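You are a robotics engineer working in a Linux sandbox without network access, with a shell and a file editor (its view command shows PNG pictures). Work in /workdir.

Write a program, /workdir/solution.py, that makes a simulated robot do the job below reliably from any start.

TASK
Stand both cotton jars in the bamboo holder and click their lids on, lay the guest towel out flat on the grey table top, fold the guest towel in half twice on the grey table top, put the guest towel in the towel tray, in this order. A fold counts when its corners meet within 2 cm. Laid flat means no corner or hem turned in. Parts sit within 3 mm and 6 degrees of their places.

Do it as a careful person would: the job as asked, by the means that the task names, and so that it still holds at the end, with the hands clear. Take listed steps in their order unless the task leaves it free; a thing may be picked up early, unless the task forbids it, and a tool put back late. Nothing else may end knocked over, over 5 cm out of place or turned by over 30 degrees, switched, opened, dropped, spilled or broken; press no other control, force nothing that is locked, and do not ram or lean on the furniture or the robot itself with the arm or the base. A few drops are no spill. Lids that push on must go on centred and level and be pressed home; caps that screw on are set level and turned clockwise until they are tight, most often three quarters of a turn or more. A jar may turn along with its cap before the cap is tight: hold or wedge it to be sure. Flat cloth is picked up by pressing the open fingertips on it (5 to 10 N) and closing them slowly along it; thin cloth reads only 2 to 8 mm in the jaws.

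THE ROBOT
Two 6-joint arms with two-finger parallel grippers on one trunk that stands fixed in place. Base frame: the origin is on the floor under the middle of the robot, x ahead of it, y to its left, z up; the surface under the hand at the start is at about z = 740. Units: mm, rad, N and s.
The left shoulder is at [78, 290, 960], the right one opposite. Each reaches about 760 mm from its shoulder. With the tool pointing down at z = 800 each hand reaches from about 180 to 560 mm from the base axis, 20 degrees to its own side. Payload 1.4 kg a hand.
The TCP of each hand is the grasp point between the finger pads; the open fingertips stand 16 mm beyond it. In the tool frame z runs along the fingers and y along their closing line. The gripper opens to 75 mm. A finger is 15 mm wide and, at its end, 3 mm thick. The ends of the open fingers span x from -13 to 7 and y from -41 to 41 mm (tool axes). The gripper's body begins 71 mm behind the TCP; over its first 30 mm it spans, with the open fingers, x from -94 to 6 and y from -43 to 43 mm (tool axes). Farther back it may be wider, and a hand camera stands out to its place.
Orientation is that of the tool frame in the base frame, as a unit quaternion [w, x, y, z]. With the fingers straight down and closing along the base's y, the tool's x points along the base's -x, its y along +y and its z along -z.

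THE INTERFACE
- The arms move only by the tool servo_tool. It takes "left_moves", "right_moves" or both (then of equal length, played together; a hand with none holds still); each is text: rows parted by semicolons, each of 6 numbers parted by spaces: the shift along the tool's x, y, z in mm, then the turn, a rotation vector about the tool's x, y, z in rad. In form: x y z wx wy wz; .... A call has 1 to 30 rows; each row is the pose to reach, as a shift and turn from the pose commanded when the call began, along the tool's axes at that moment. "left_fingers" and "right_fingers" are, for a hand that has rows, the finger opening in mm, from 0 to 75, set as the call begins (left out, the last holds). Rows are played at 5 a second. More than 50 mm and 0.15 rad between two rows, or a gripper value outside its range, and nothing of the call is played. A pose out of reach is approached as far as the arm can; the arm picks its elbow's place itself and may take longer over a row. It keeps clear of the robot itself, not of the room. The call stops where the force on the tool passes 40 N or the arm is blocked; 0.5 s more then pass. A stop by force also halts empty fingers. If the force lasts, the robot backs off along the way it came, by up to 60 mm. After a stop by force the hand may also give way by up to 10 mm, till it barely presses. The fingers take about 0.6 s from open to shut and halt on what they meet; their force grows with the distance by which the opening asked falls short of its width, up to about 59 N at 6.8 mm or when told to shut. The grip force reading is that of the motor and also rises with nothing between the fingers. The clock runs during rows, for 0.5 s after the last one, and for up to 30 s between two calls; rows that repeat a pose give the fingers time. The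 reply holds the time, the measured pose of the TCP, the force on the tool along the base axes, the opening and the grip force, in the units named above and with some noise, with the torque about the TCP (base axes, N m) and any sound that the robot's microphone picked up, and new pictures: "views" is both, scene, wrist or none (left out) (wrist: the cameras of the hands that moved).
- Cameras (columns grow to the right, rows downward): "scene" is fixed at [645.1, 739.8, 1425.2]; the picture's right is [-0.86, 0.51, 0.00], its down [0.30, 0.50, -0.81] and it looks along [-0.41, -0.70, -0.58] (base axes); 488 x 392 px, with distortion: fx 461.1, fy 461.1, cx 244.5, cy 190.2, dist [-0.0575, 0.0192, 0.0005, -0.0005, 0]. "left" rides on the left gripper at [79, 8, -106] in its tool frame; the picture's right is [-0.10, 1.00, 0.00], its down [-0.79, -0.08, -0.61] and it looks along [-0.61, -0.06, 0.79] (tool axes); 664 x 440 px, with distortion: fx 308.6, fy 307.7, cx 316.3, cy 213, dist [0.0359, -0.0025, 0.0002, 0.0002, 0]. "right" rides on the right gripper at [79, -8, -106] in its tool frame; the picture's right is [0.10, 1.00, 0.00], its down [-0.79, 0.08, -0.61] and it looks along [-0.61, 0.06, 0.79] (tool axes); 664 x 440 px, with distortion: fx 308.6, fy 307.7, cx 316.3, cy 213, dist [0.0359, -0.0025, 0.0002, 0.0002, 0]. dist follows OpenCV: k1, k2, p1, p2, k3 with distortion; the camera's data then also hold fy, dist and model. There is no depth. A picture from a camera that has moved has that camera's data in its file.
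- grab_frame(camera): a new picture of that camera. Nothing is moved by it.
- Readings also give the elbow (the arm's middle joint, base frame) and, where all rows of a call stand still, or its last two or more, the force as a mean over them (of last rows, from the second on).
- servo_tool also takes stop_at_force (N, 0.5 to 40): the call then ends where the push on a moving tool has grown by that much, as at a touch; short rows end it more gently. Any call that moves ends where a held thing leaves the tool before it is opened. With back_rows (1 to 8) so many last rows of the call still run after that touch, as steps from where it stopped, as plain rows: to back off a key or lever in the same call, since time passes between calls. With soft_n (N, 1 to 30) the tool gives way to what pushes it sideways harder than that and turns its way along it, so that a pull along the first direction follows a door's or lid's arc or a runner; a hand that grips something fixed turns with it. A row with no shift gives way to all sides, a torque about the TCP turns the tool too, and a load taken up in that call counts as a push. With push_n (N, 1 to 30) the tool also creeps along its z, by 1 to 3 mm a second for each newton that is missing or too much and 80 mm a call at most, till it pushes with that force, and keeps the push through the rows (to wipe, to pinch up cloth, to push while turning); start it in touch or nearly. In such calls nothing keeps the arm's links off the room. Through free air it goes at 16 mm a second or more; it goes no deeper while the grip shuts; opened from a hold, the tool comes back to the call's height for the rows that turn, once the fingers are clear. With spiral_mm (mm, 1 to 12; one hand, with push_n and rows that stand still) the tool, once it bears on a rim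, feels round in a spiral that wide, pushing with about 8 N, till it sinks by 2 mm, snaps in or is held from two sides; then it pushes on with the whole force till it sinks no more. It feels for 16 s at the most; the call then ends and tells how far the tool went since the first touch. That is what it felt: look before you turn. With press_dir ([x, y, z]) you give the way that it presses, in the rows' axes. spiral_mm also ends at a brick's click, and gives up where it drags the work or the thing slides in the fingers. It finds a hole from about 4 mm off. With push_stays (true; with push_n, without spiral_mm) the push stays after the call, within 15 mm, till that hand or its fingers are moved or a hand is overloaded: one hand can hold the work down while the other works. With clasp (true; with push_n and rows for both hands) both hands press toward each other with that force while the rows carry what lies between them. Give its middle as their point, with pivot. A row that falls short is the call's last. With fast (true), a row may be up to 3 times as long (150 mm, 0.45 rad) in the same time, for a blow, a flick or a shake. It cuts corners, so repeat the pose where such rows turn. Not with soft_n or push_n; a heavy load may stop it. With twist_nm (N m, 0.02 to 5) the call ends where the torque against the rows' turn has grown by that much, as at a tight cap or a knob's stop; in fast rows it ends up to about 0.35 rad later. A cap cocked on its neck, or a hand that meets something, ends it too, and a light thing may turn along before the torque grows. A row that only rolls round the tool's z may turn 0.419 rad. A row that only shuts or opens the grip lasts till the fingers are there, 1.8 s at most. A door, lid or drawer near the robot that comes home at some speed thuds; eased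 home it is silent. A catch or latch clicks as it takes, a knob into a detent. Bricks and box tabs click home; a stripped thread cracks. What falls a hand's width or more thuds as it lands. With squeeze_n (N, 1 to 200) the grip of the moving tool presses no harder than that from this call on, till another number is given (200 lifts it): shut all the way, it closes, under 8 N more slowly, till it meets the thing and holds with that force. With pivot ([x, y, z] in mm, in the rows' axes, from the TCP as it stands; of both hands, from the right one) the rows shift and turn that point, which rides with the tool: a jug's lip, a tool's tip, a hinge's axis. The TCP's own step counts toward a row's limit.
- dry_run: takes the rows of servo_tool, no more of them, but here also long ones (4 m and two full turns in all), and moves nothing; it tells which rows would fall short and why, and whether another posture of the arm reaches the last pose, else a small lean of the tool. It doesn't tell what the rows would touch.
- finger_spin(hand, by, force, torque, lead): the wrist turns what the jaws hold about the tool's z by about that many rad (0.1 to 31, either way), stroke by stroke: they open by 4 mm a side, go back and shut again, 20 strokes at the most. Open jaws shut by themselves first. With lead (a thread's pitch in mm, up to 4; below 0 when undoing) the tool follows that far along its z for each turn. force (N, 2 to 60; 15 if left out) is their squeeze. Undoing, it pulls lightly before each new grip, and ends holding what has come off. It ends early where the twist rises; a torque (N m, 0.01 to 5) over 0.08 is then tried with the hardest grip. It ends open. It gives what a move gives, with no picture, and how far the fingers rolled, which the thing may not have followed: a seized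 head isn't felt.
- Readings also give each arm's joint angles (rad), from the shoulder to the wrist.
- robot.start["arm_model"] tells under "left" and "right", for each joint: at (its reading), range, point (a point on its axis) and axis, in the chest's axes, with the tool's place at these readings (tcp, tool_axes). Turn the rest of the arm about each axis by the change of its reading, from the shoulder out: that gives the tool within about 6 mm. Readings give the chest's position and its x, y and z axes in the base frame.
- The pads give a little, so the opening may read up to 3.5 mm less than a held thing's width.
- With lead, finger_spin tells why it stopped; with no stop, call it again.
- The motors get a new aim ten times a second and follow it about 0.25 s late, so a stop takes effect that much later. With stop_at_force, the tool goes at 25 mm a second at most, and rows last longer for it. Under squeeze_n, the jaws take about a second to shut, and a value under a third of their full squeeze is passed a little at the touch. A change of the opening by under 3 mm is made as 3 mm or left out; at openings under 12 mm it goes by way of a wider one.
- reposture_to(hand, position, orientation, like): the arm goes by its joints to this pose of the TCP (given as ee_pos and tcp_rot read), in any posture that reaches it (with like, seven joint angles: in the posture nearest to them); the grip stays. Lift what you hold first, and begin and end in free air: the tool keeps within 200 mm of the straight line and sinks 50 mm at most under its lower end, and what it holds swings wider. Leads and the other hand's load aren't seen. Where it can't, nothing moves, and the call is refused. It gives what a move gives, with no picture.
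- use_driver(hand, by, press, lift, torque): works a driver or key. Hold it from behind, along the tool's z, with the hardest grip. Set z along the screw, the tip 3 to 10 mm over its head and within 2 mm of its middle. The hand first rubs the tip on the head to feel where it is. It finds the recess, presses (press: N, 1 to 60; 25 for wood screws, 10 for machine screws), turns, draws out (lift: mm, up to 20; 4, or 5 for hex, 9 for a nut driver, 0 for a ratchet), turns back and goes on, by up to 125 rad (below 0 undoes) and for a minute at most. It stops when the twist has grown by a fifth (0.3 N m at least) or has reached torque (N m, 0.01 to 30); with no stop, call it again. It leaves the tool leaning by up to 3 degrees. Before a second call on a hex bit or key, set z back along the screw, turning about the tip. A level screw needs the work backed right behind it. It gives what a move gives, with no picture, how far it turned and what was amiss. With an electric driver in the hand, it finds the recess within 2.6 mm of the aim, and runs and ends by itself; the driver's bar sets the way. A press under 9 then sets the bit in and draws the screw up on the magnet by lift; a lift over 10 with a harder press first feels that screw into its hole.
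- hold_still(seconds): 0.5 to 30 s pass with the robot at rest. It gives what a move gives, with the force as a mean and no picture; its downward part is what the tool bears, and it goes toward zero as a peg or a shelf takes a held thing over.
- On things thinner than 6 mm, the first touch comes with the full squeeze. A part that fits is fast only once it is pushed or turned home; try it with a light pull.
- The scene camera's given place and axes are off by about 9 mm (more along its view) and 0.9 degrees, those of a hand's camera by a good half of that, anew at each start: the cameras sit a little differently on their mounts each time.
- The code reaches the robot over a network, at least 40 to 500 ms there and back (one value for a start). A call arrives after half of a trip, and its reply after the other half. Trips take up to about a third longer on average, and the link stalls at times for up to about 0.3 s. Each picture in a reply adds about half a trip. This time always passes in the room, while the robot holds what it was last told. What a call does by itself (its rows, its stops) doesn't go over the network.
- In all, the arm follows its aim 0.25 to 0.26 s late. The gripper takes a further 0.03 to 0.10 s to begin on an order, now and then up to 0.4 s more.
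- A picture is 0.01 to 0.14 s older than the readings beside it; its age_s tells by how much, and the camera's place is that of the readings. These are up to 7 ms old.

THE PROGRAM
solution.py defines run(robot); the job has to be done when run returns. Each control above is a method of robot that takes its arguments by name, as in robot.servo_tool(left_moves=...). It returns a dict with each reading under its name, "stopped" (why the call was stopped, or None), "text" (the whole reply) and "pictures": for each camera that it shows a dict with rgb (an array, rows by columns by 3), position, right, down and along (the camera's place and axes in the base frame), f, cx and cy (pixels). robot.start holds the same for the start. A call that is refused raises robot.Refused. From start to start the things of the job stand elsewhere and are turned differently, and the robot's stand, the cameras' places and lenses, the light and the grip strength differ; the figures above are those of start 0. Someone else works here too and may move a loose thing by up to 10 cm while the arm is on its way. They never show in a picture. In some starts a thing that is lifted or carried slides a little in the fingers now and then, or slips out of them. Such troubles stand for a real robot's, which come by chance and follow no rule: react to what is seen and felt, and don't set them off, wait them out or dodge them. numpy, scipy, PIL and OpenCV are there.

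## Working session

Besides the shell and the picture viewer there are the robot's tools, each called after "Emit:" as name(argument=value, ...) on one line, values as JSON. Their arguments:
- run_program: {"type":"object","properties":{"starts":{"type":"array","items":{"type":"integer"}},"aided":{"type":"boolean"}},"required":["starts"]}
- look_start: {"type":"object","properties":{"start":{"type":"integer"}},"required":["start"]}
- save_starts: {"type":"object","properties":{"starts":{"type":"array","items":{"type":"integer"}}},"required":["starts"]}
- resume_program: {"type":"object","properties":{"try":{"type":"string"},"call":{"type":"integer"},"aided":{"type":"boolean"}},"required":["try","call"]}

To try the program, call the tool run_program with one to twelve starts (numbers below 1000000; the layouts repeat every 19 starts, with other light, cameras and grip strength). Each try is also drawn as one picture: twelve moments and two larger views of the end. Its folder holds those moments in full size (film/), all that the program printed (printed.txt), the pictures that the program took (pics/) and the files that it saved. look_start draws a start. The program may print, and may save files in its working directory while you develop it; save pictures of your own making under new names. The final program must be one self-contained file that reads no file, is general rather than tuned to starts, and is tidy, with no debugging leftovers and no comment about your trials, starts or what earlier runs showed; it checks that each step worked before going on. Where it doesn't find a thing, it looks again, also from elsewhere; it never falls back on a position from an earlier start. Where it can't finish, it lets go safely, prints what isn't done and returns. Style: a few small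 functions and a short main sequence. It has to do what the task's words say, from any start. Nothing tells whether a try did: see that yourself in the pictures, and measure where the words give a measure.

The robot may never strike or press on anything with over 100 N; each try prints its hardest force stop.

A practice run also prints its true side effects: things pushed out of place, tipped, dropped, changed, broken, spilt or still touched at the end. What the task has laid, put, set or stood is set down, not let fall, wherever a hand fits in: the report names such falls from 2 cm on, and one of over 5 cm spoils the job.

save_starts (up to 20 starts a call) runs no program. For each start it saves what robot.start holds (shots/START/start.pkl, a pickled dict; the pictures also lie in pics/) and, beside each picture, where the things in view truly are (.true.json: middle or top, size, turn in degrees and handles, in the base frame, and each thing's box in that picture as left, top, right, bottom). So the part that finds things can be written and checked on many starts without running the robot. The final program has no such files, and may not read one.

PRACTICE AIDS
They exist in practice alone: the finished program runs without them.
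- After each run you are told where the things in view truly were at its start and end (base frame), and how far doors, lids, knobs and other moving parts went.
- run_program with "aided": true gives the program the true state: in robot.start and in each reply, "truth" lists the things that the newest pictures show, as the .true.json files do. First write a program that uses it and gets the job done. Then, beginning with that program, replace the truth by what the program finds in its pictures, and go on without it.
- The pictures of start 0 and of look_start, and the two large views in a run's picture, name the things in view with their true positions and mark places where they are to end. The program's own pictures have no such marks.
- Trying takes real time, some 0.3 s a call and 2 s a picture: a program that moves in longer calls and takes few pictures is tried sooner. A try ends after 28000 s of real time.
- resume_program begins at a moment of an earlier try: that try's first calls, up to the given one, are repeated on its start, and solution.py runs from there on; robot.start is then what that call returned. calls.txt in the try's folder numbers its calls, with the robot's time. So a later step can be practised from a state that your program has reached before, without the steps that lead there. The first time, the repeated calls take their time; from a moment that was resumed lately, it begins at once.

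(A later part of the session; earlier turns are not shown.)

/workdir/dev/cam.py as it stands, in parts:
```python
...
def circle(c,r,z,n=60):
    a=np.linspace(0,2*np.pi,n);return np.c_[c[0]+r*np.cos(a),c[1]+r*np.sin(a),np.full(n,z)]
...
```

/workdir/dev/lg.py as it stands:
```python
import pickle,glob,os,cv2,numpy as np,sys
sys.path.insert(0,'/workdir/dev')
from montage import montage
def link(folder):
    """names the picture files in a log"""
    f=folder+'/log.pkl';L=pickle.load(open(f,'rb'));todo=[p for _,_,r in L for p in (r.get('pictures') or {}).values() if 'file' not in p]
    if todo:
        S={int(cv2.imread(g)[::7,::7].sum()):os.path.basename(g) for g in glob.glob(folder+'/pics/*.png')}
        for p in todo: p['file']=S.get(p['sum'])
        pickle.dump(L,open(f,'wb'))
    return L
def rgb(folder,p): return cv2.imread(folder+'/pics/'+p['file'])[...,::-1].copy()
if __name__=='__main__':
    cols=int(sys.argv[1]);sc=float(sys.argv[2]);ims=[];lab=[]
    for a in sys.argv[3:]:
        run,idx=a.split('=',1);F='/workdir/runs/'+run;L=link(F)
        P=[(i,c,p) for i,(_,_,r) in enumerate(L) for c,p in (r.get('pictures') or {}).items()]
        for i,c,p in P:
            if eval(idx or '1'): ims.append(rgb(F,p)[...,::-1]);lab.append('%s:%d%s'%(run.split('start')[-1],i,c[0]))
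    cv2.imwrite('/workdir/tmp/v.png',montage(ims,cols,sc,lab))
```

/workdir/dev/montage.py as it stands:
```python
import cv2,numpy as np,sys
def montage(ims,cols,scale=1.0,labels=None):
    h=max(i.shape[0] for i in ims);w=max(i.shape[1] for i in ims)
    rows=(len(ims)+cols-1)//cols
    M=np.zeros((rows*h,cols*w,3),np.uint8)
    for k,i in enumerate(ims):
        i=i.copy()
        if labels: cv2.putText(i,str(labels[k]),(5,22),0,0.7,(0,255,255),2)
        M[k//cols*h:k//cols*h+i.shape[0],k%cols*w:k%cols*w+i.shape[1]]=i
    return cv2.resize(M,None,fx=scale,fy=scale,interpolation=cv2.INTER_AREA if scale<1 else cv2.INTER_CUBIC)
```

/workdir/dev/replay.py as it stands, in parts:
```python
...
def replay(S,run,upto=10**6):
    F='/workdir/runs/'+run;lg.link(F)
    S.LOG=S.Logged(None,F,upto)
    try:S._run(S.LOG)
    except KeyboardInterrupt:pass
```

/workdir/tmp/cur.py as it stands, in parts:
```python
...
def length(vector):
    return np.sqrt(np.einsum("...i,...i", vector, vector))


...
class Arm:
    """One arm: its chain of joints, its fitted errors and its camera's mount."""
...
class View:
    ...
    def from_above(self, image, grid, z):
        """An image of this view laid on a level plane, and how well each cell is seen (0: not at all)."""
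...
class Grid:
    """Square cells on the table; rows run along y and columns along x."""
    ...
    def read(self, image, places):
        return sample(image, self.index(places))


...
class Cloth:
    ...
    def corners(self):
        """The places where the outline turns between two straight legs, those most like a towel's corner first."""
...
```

```bash
cd /workdir; cat > tmp/cset.py <<'EOF'
import sys,glob,pickle,numpy as np,cv2;sys.path.insert(0,'/workdir/dev')
import lg,replay
S=replay.load('dev/e49.py')
class V(S.View):
    camera=None
def load(*runs):
    out=[]
    for d in sorted(sum([glob.glob('/workdir/runs/%s*'%r) for r in runs],[])):
        try:f=open(d+'/corners.pkl','rb')
        except OSError: continue
        L=lg.link(d);st=pickle.load(open(d+'/state.pkl','rb'))
        while True:
            try:r=pickle.load(f)
            except EOFError:break
            arm=S.Arm(r['arm']);arm.errors,arm.mount,arm.white=st['arms'][r['arm']=='right'];arm.opening=75
            p=L[r['call']][2]['pictures'][r['arm']];v=V(arm,dict(p,rgb=lg.rgb(d,p)),np.zeros((0,3)));v.camera=r['cam']
            T=r['true'];r['view']=v;r['name']='%s:%d'%(d.split('start')[-1],r['call'])
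            # true corners that belong to this corner
            D=np.linalg.norm(T[:,None,:2]-T[:,:2],axis=-1)
            if r['height']==10:
                pr=min([(0,1),(2,3)],key=lambda p:np.linalg.norm(T[p[0],:2]-r['place']));r['T']=T[list(pr)]
            else:
                r['T']=T
                if out and out[-1]['height']==r['height'] and out[-1]['call']>r['call']-6 and out[-1]['name'].split(':')[0]==r['name'].split(':')[0]: r['wing']=True
            r['gap']=np.linalg.norm(r['T'][:,None,:2]-r['T'][:,:2],axis=-1).max()
            out.append(r)
    return out
EOF
cat > tmp/t83.py <<'EOF'
exec(open('/workdir/tmp/cset.py').read())
R=[r for r in load('099','100','102') if r['height']!=10 and not r.get('wing') and r['gap']<40];print(len(R))
ims=[];lab=[]
for r in R[-24:]:
    g=S.Grid((15,15),40,0.33);own=g.places;g.places=(r['place']+own@r['axes']).astype(np.float32);v=r['view']
    im=np.dstack([v.from_above(v.picture['rgb'][...,c]/v.arm.white[c],g,740+r['height'])[0] for c in (2,1,0)]);im=np.clip(im*330,0,255).astype(np.uint8).copy()
    for t in r['tips']: cv2.circle(im,((t-own[0,0])/0.33).astype(int).tolist(),2,(0,0,255),-1)
    off=(r['cam'][:2,3]-r['place'])@r['axes'].T/(r['cam'][2,3]-760)
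    ims.append(im);lab.append('%s t%.0f m%.0f %.1f %.1f'%(r['name'],r['gap'],S.length(r['tips'][:,None]-r['tips']).max(),*off))
cv2.imwrite('/workdir/tmp/v.png',lg.montage(ims,6,1,lab))
EOF
python3 tmp/t83.py
```

```text
61
```

View /workdir/tmp/v.png

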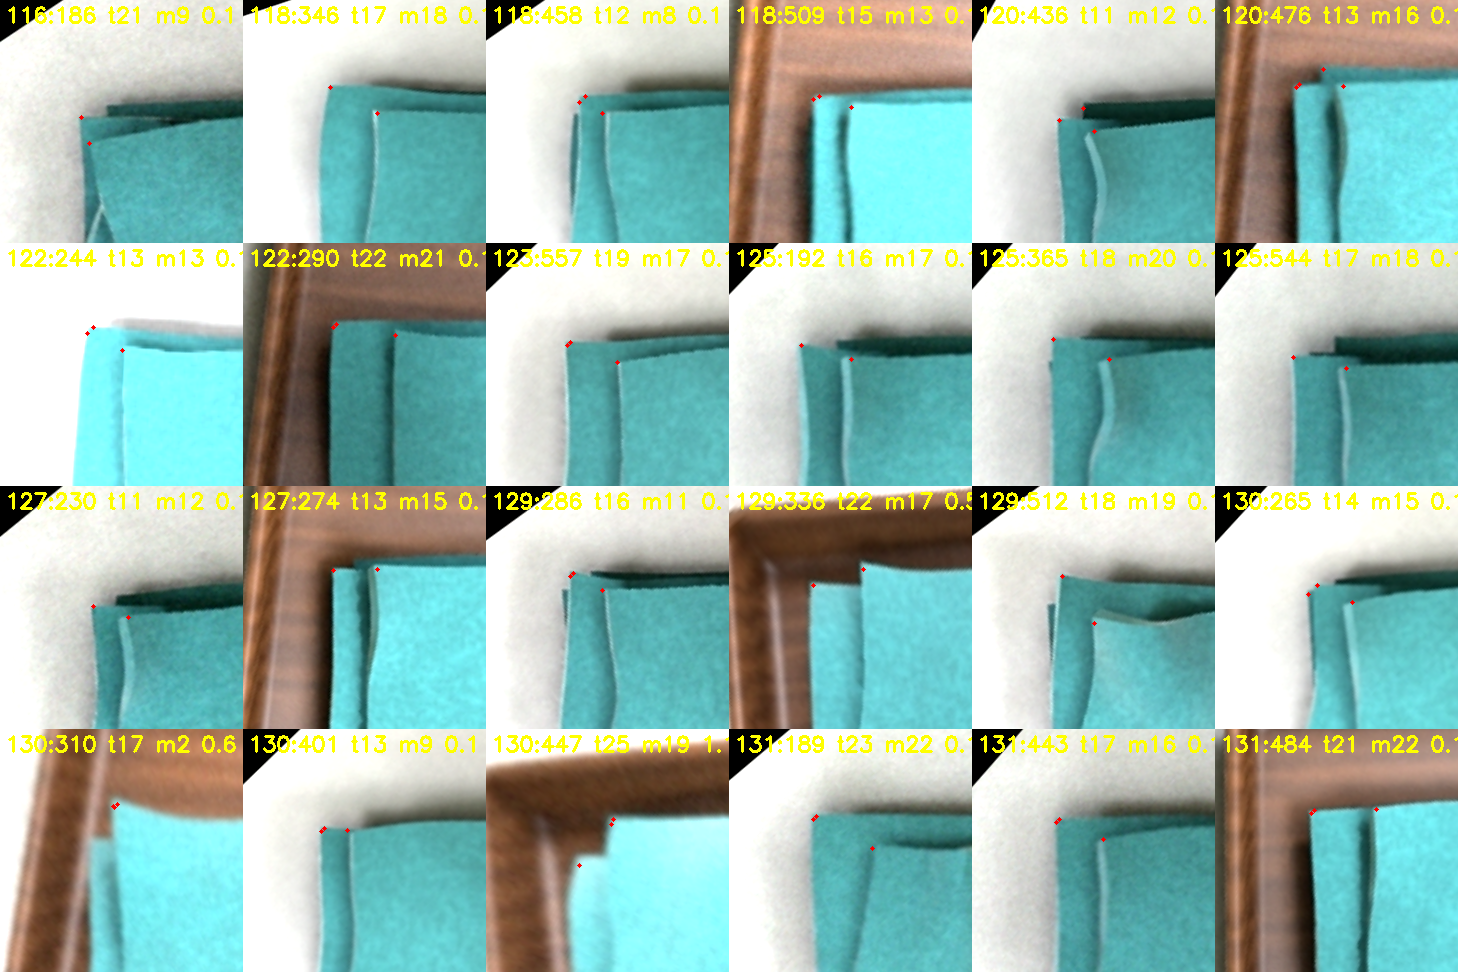

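```bash
cd /workdir; cat > tmp/t84.py <<'EOF'
exec(open('/workdir/tmp/cset.py').read())
R=[r for r in load('099','100','102') if r['height']==10 and r['gap']<40];print(len(R))
m=lambda r:S.length(r['tips'][:,None]-r['tips']).max()
R=[r for r in R if abs(m(r)-r['gap'])>3.5];print(len(R))
ims=[];lab=[]
for r in R[-18:]:
    g=S.Grid((15,15),40,0.33);own=g.places;g.places=(r['place']+own@r['axes']).astype(np.float32);v=r['view']
    im=np.dstack([v.from_above(v.picture['rgb'][...,c]/v.arm.white[c],g,740+r['height'])[0] for c in (2,1,0)]);im=np.clip(im*330,0,255).astype(np.uint8).copy()
    for t in r['tips']: cv2.circle(im,((t-own[0,0])/0.33).astype(int).tolist(),2,(0,0,255),-1)
    off=(r['cam'][:2,3]-r['place'])@r['axes'].T/(r['cam'][2,3]-760)
    ims.append(im);lab.append('t%.0f m%.0f %.1f %.1f'%(r['gap'],m(r),*off))
cv2.imwrite('/workdir/tmp/v.png',lg.montage(ims,6,1,lab))
EOF
python3 tmp/t84.py
```

```text
87
19
```

View /workdir/tmp/v.png

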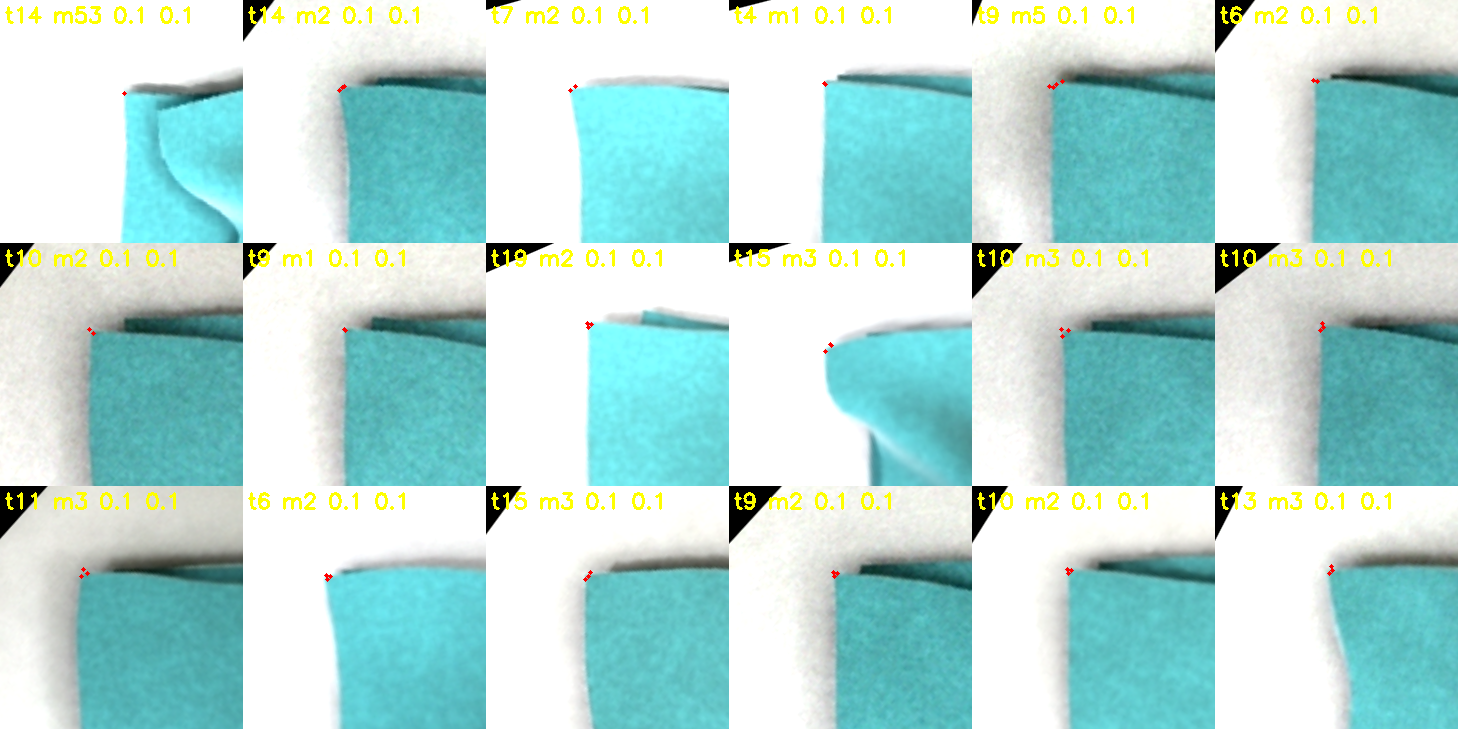

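```bash
cd /workdir; for s in 115 122 116; do echo == $s; grep -h "slid\|station\|pull" runs/102_start$s/dbg.txt | cut -c1-120 | tail -9; done; python3 dev/lg.py 4 0.55 "102_start115=i>572" "102_start122=i>622"
```

```text
== 115
[94] slide tray [-78.4 -53.7   0. ] right 0.0
[103] slid [5.  3.3 0.5] 
[103] station 6.2 [ 460. -220.] 10.0
[103] station 7.7 [ 460. -220.] 10.0
[217] station 7.7 [ 460. -220.] 10.0
[397] station 7.7 [ 460. -220.] 10.0
[511] station 7.7 [ 460. -220.] 10.0
[575] slide tray [72.7 48.6 -0.4] right 0.0
[583] slid [-2.2 -2.4  0.3] 
== 122
[249] slide tray [298.2 -76.2  99.3] right 0.0
[259] slid [ 4.8 -2.7 -0.8] 
[274] slide tray [114.2 286.5 -98.4] right 0.0
[284] slid [2.5 0.5 0.9] 
[290] station 3.3 [ 445. -250.] 10.0
[573] station 3.3 [ 445. -250.] 10.0
[611] slide holder [  9.7 155.   51.6] right 55.0
[627] slide tray [109.6  73.4  -1.7] right 0.0
[635] slid [-5.6 -1.3  0.8] 
== 116
[410] station 14.1 [430. -70.] 0.0
[531] slide holder [-47.6 -61.5  20.6] left 0.0
[539] slid [  6.1  -4.  -16.3] 
[539] slide holder [-7.   2.1 16.3] left 0.0
[547] slid [  5.4  -5.2 -17.3] 
[547] slide holder [-6.8  3.4 17.3] left 0.0
[555] slid [  5.2  -5.6 -17.5] 
[555] slide holder [-6.6  3.8 17.5] left 0.0
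[563] slid [  3.8  -7.5 -17.7] 
```

View /workdir/tmp/v.png

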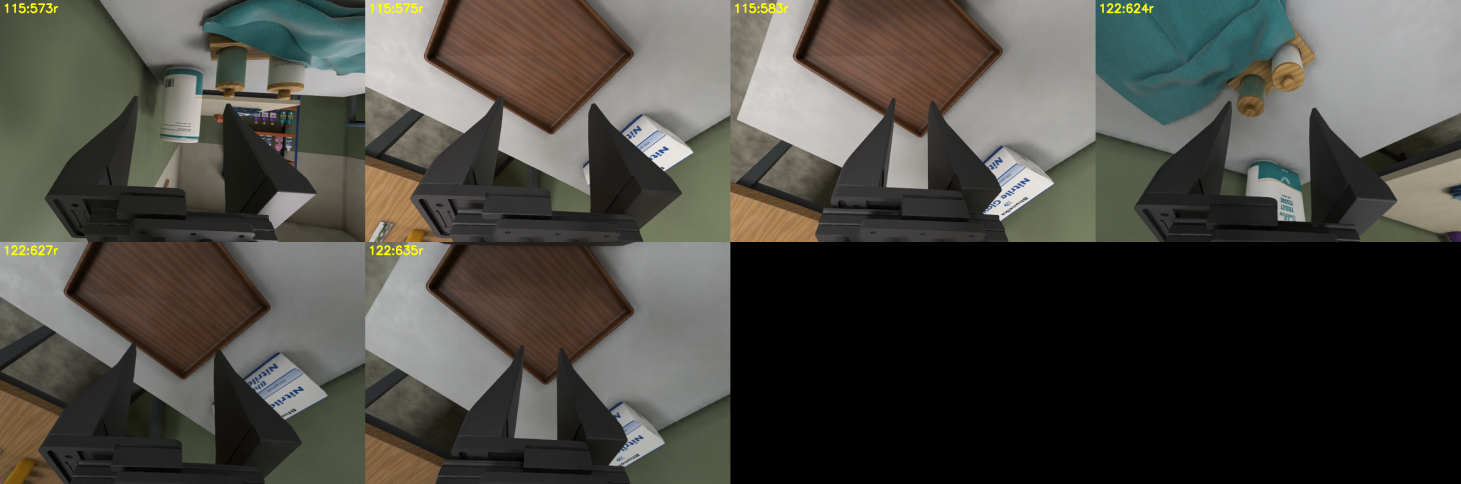

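```bash
cd /workdir; wc -l src/*.py; cat dev/build.sh; cat src/p7_main.py; cat dev/logwrap.py
```

```text
   258 src/p1_geometry.py
    87 src/p2_motion.py
   302 src/p3_vision.py
   364 src/p4_scene.py
   345 src/p5_jars.py
   979 src/p6_towel.py
    38 src/p7_main.py
  2373 total
#!/bin/bash
# usage: build.sh main.py [resume folder] [calls]
cd /workdir; cat src/p[1-6]_*.py $1 dev/logwrap.py > solution.py
if [ -n "$2" ]; then python3 -c "import sys;sys.path.insert(0,'dev');import lg;lg.link('/workdir/runs/$2')"; echo "RESUME = ('/workdir/runs/$2', $3)" >> solution.py; fi
python3 -c "import solution"


# ---------------------------------------------------------------- the job

def let_go_safely(scene):
    """Set down whatever the hands still hold."""
    for arm in scene.rig.arms:
        if arm.held:
            plan = Plan(0, Thing(arm.held.kind, arm.pose @ arm.held.pose), arm, np.arccos(-arm.pose[2, 2]))
            put_aside(scene, plan, free_places(scene, arm.place, 40))
    hands_off(scene)


def attempt(scene, what, step, *details):
    """Do a step and tell whether it worked; if it can't be done, let go safely and say so."""
    troubles = (Failed, scene.rig.robot.Refused)
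    try:
        step(scene, *details)
        return True
    except troubles as trouble:
        print("Not done: %s (%s)." % (what, trouble))
        with suppress(*troubles):
            let_go_safely(scene)
        return False


def run(robot):
    scene = Scene(Rig(robot))
    if not attempt(scene, "all of the job", Scene.survey):
        return
    homes = {thing: thing.pose for thing in scene.all("tray", "holder")}
    done = (attempt(scene, "the jars, their lids and the towel", fill_holder, JARS)
            and attempt(scene, "the lids and the towel", fill_holder, ("lid",))
            and attempt(scene, "the towel", do_towel))
    for thing, home in homes.items():
        done &= attempt(scene, "putting the %s back" % thing.kind, put_back, thing, home)
    if attempt(scene, "taking the hands clear", Scene.park, *scene.rig.arms) and done:
        print("The job is done.")


# ---------------------------------------------------------------- DEV ONLY
import pickle, time, traceback, os, glob
np.set_printoptions(precision=1, suppress=True, linewidth=200)
def _load(folder):
    L = pickle.load(open(folder + '/log.pkl', 'rb'))
    return L
def _pics(folder, r):
    r = dict(r)
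    if r.get('pictures'):
        r['pictures'] = {k: dict(v, rgb=cv2.imread('%s/pics/%s' % (folder, v['file']))[..., ::-1].copy()) for k, v in r['pictures'].items()}
    return r
class Logged:
    def __init__(s, robot, folder=None, upto=0):
        s.robot = robot; s.log = []; s.n = 0; s.folder = folder; s.old = _load(folder)[:upto + 1] if folder else []
        s.Refused = robot.Refused if robot else ValueError; s.t0 = time.time()
        s.start = _pics(folder, s.old[0][2]) if folder else robot.start
        s.keep('start', {}, s.start)
    def keep(s, name, k, r):
        r = dict(r); s.last = r
        if r.get('pictures'):
            if len(s.log) < len(s.old): r['pictures'] = s.old[len(s.log)][2]['pictures']
            else:
                r['pictures'] = {c: dict({a: b for a, b in p.items() if a != 'rgb'}, sum=int(p['rgb'][::7, ::7].sum())) for c, p in r['pictures'].items()}
        s.log.append((name, k, r))
    def __getattr__(s, name):
        def call(**k):
            if len(s.log) < len(s.old): r = _pics(s.folder, s.old[len(s.log)][2])
            elif s.robot is None: raise KeyboardInterrupt
            else: r = getattr(s.robot, name)(**k)
            s.keep(name, k, r); return r
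        return call
    def save(s): pickle.dump(s.log, open('log.pkl', 'wb'))
_run = run
def run(robot):
    global LOG
    LOG = Logged(robot, *RESUME)
    try: _run(LOG)
    except Exception as e: open('err.txt', 'w').write(traceback.format_exc()); print(repr(e)[:100], [f.name for f in traceback.extract_tb(e.__traceback__)][2:8])
    finally: LOG.save(); 'SCENE' in globals() and save_state(); print('calls', len(LOG.log), 'clock', LOG.last.get('clock'), 'real %.0f' % (time.time() - LOG.t0))
RESUME = ()
def DBG(*a):
    with open('dbg.txt', 'a') as f: print('[%d]' % (len(LOG.log) - 1), *['%.1f' % x if isinstance(x, float) else x for x in a], file=f)
def NEWS():
    r = LOG.last
    return {k: r[k] for k in r if k not in LOG.start and k not in ('truth',) and 'mean force' not in k and 'joints allow' not in k and 'so far' not in k} or ''
def true_towel():
    """the towel's own corners, in the program's frame"""
    seen = dict(SEEN)
    for _, _, r in LOG.log:
        for t in r.get('truth') or []: seen[t['name']] = t
    if 'guest towel' not in seen or 'towel tray' not in seen or 'bamboo holder' not in seen: return None
    A = np.array([seen[n]['centre'][:2] for n in ('bamboo holder', 'towel tray')]); B = np.array([SCENE.one(k).place[:2] for k in ('holder', 'tray')])
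    R = about_z(heading(B[1] - B[0]) - heading(A[1] - A[0]))
    return (np.array(seen['guest towel']['own_corners']) - np.r_[A.mean(0), 0]) @ R.T + np.r_[B.mean(0), 0], seen['guest towel']['lies_open']
def TRUE(*arms):
    t = true_towel()
    if t is None: return ''
    return ' '.join([str(t[0].round().astype(int).tolist()).replace(' ', ''), str(t[1])] + ['%s%s' % (a.name[0], str(fingertips(a.pose).round().astype(int).tolist()).replace(' ', '')) for a in arms])
def SHOW(views, cloth):
    g = cloth.grid; tot = 0; w = 1e-6
    for v in views:
        im = []
        for c in range(3):
            x, s = v.from_above(v.picture['rgb'][..., c] / v.arm.white[c], g, TABLE + 2); im.append(x)
        tot = tot + np.dstack(im) * s[..., None] ** 8; w = w + s[..., None] ** 8
    im = np.ascontiguousarray(np.clip(tot / w * 210, 0, 255).astype(np.uint8)[..., ::-1])
    for p, h in zip(cloth.outline, cloth.hidden): im[tuple(g.index(p).round().astype(int).clip(0, len(im) - 1)[::-1])] = (255, 0, 255) if h else (0, 0, 0)
    im = np.ascontiguousarray(im.swapaxes(0, 1)[::-1, ::-1])
    px = lambda p: (len(im) - 1 - g.index(p)[::-1]).round().astype(int).tolist()
    for c in cloth.corners:
        cv2.line(im, px(c.place), px(c.place + 45 * c.inward), (0, 255, 255), 1); cv2.putText(im, '%.1f' % c.flaw, px(c.place - 25 * c.inward), 0, 0.4, (0, 0, 0))
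    t = true_towel()
    if t:
        for k, p in enumerate(t[0]): cv2.circle(im, px(p), 2, (0, 0, 255), -1); cv2.putText(im, str(k), px(p + 6), 0, 0.4, (0, 0, 255))
    cv2.imwrite('top_%03d.png' % (len(LOG.log) - 1), im)
    DBG('seen', len(views), 'views', TRUE())
def variant(table):
    for k in range(1000):
        try: os.mkdir('/workdir/tmp/queue/%d' % k)
        except FileExistsError: continue
        print('variant', k, table[k % len(table)]); DBG('variant', table[k % len(table)]); return table[k % len(table)]
def restore(run):
    """scene as at the end of a logged run, from its saved state"""
    global SCENE
    st = pickle.load(open('/workdir/runs/%s/state.pkl' % run, 'rb'))
    rig = Rig(LOG); SCENE = Scene(rig)
    for a, d in zip(rig.arms, st['arms']): a.errors, a.mount, a.white = d
    for k, p, s in st['things']: t = Thing(k, p); t.seat = s; SCENE.things.append(t)
    global SEEN; SEEN = st['truth']
    return rig, SCENE
SEEN = {}
def save_state(path='state.pkl'):
    seen = dict(SEEN)
    for _, _, r in LOG.log:
        for t in r.get('truth') or []: seen[t['name']] = t
    pickle.dump(dict(arms=[(a.errors, a.mount, a.white) for a in SCENE.rig.arms], things=[(t.kind, t.pose, t.seat) for t in SCENE.things], truth=seen), open(path, 'wb'))
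def SNAP(tag, *arms):
    r = LOG.grab_frame(camera='scene')
    p = r['pictures']['scene']
    cv2.imwrite('snap_%03d_%s.png' % (len(LOG.log) - 1, tag), p['rgb'][..., ::-1])
    DBG(tag, TRUE(*arms))
def REL(away=None):
    t = true_towel()
    if t is None: return ''
    T = t[0]; o = T[np.argmin(T[:, 2])]
    d = lambda a, b: int(round(length((T[a] - T[b])[:2])))
    return 'REL %s short %d %d long %d %d diag %d %d open %.2f' % (str([[int(round(v)) for v in (p - [o[0], o[1], 740])] for p in T]).replace(' ', ''), d(0, 1), d(2, 3), d(1, 2), d(0, 3), d(0, 2), d(1, 3), t[1])
def HANG():
    t = true_towel()
    if t is None: return ''
    T = t[0]; top = np.argsort(-T[:, 2])[:2]
    return 'lengths %s' % [int(length(T[k] - T[k ^ 1])) for k in sorted(top, key=lambda k: -T[k, 1])]
class TimeUp(Failed): pass
BUDGET, AGAIN = globals().get('BUDGET', 1e9), 0
def LIMIT():
    if time.time() - LOG.t0 > BUDGET: raise TimeUp
def ENOUGH():
    DBG('SUCCESS'); return time.time() - LOG.t0 > AGAIN
def snap(tag, arm):
    if not SNAPS: return
    r = LOG.grab_frame(camera=arm.name)
    cv2.imwrite('snap_%03d_%s.png' % (len(LOG.log), tag), r['pictures'][arm.name]['rgb'][..., ::-1])
SNAPS = True
def view_from(scene, place, direction, distance=250):
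    best = None
    for arm in scene.rig.arms:
        for swerve in np.radians(np.arange(-105, 106, 15)):
            pose = scene.viewpoint(arm, place, distance, swerve)
            if pose is not None:
                off = unit((pose @ arm.mount)[:3, 3] - place)
                score = off @ unit(at_height(direction, 1.6))
                if best is None or score > best[0]: best = score, arm, pose, off
    if best is None: return None
    _, arm, pose, off = best
    scene.park(scene.rig.other(arm))
    v = scene.look({arm: pose}, room=60, fingers=75)[0]
    DBG('CLOSE', arm.name, 'place', place, 'dir', 100 * direction, 'off', 100 * off, 'cam', twist_of(v.camera).round(5).tolist(), TRUE())
    return v
def CLOSE(corner):
    DBG('CORNER', corner.place.round(1).tolist(), corner.axes.round(3).tolist())
    view_from(SCENE, at_height(corner.place + [25, 25] @ corner.axes, TABLE + 12), np.array([1e-3, 0]), 255)
    view_from(SCENE, at_height(corner.place + [140, 70] @ corner.axes, TABLE + 12), np.array([1e-3, 0]), 290)
ALWAYS = False
def SEEN_CORNER(view, corner, height, tips):
    t = true_towel()
    rec = dict(call=len(LOG.log) - 1, arm=view.arm.name, cam=view.camera, place=corner.place, axes=corner.axes, height=height, tips=tips, true=t and t[0])
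    with open('corners.pkl', 'ab') as f: pickle.dump(rec, f)

_init = Scene.__init__
def _scene_init(self, rig):
    global SCENE
    _init(self, rig); SCENE = self
Scene.__init__ = _scene_init
```

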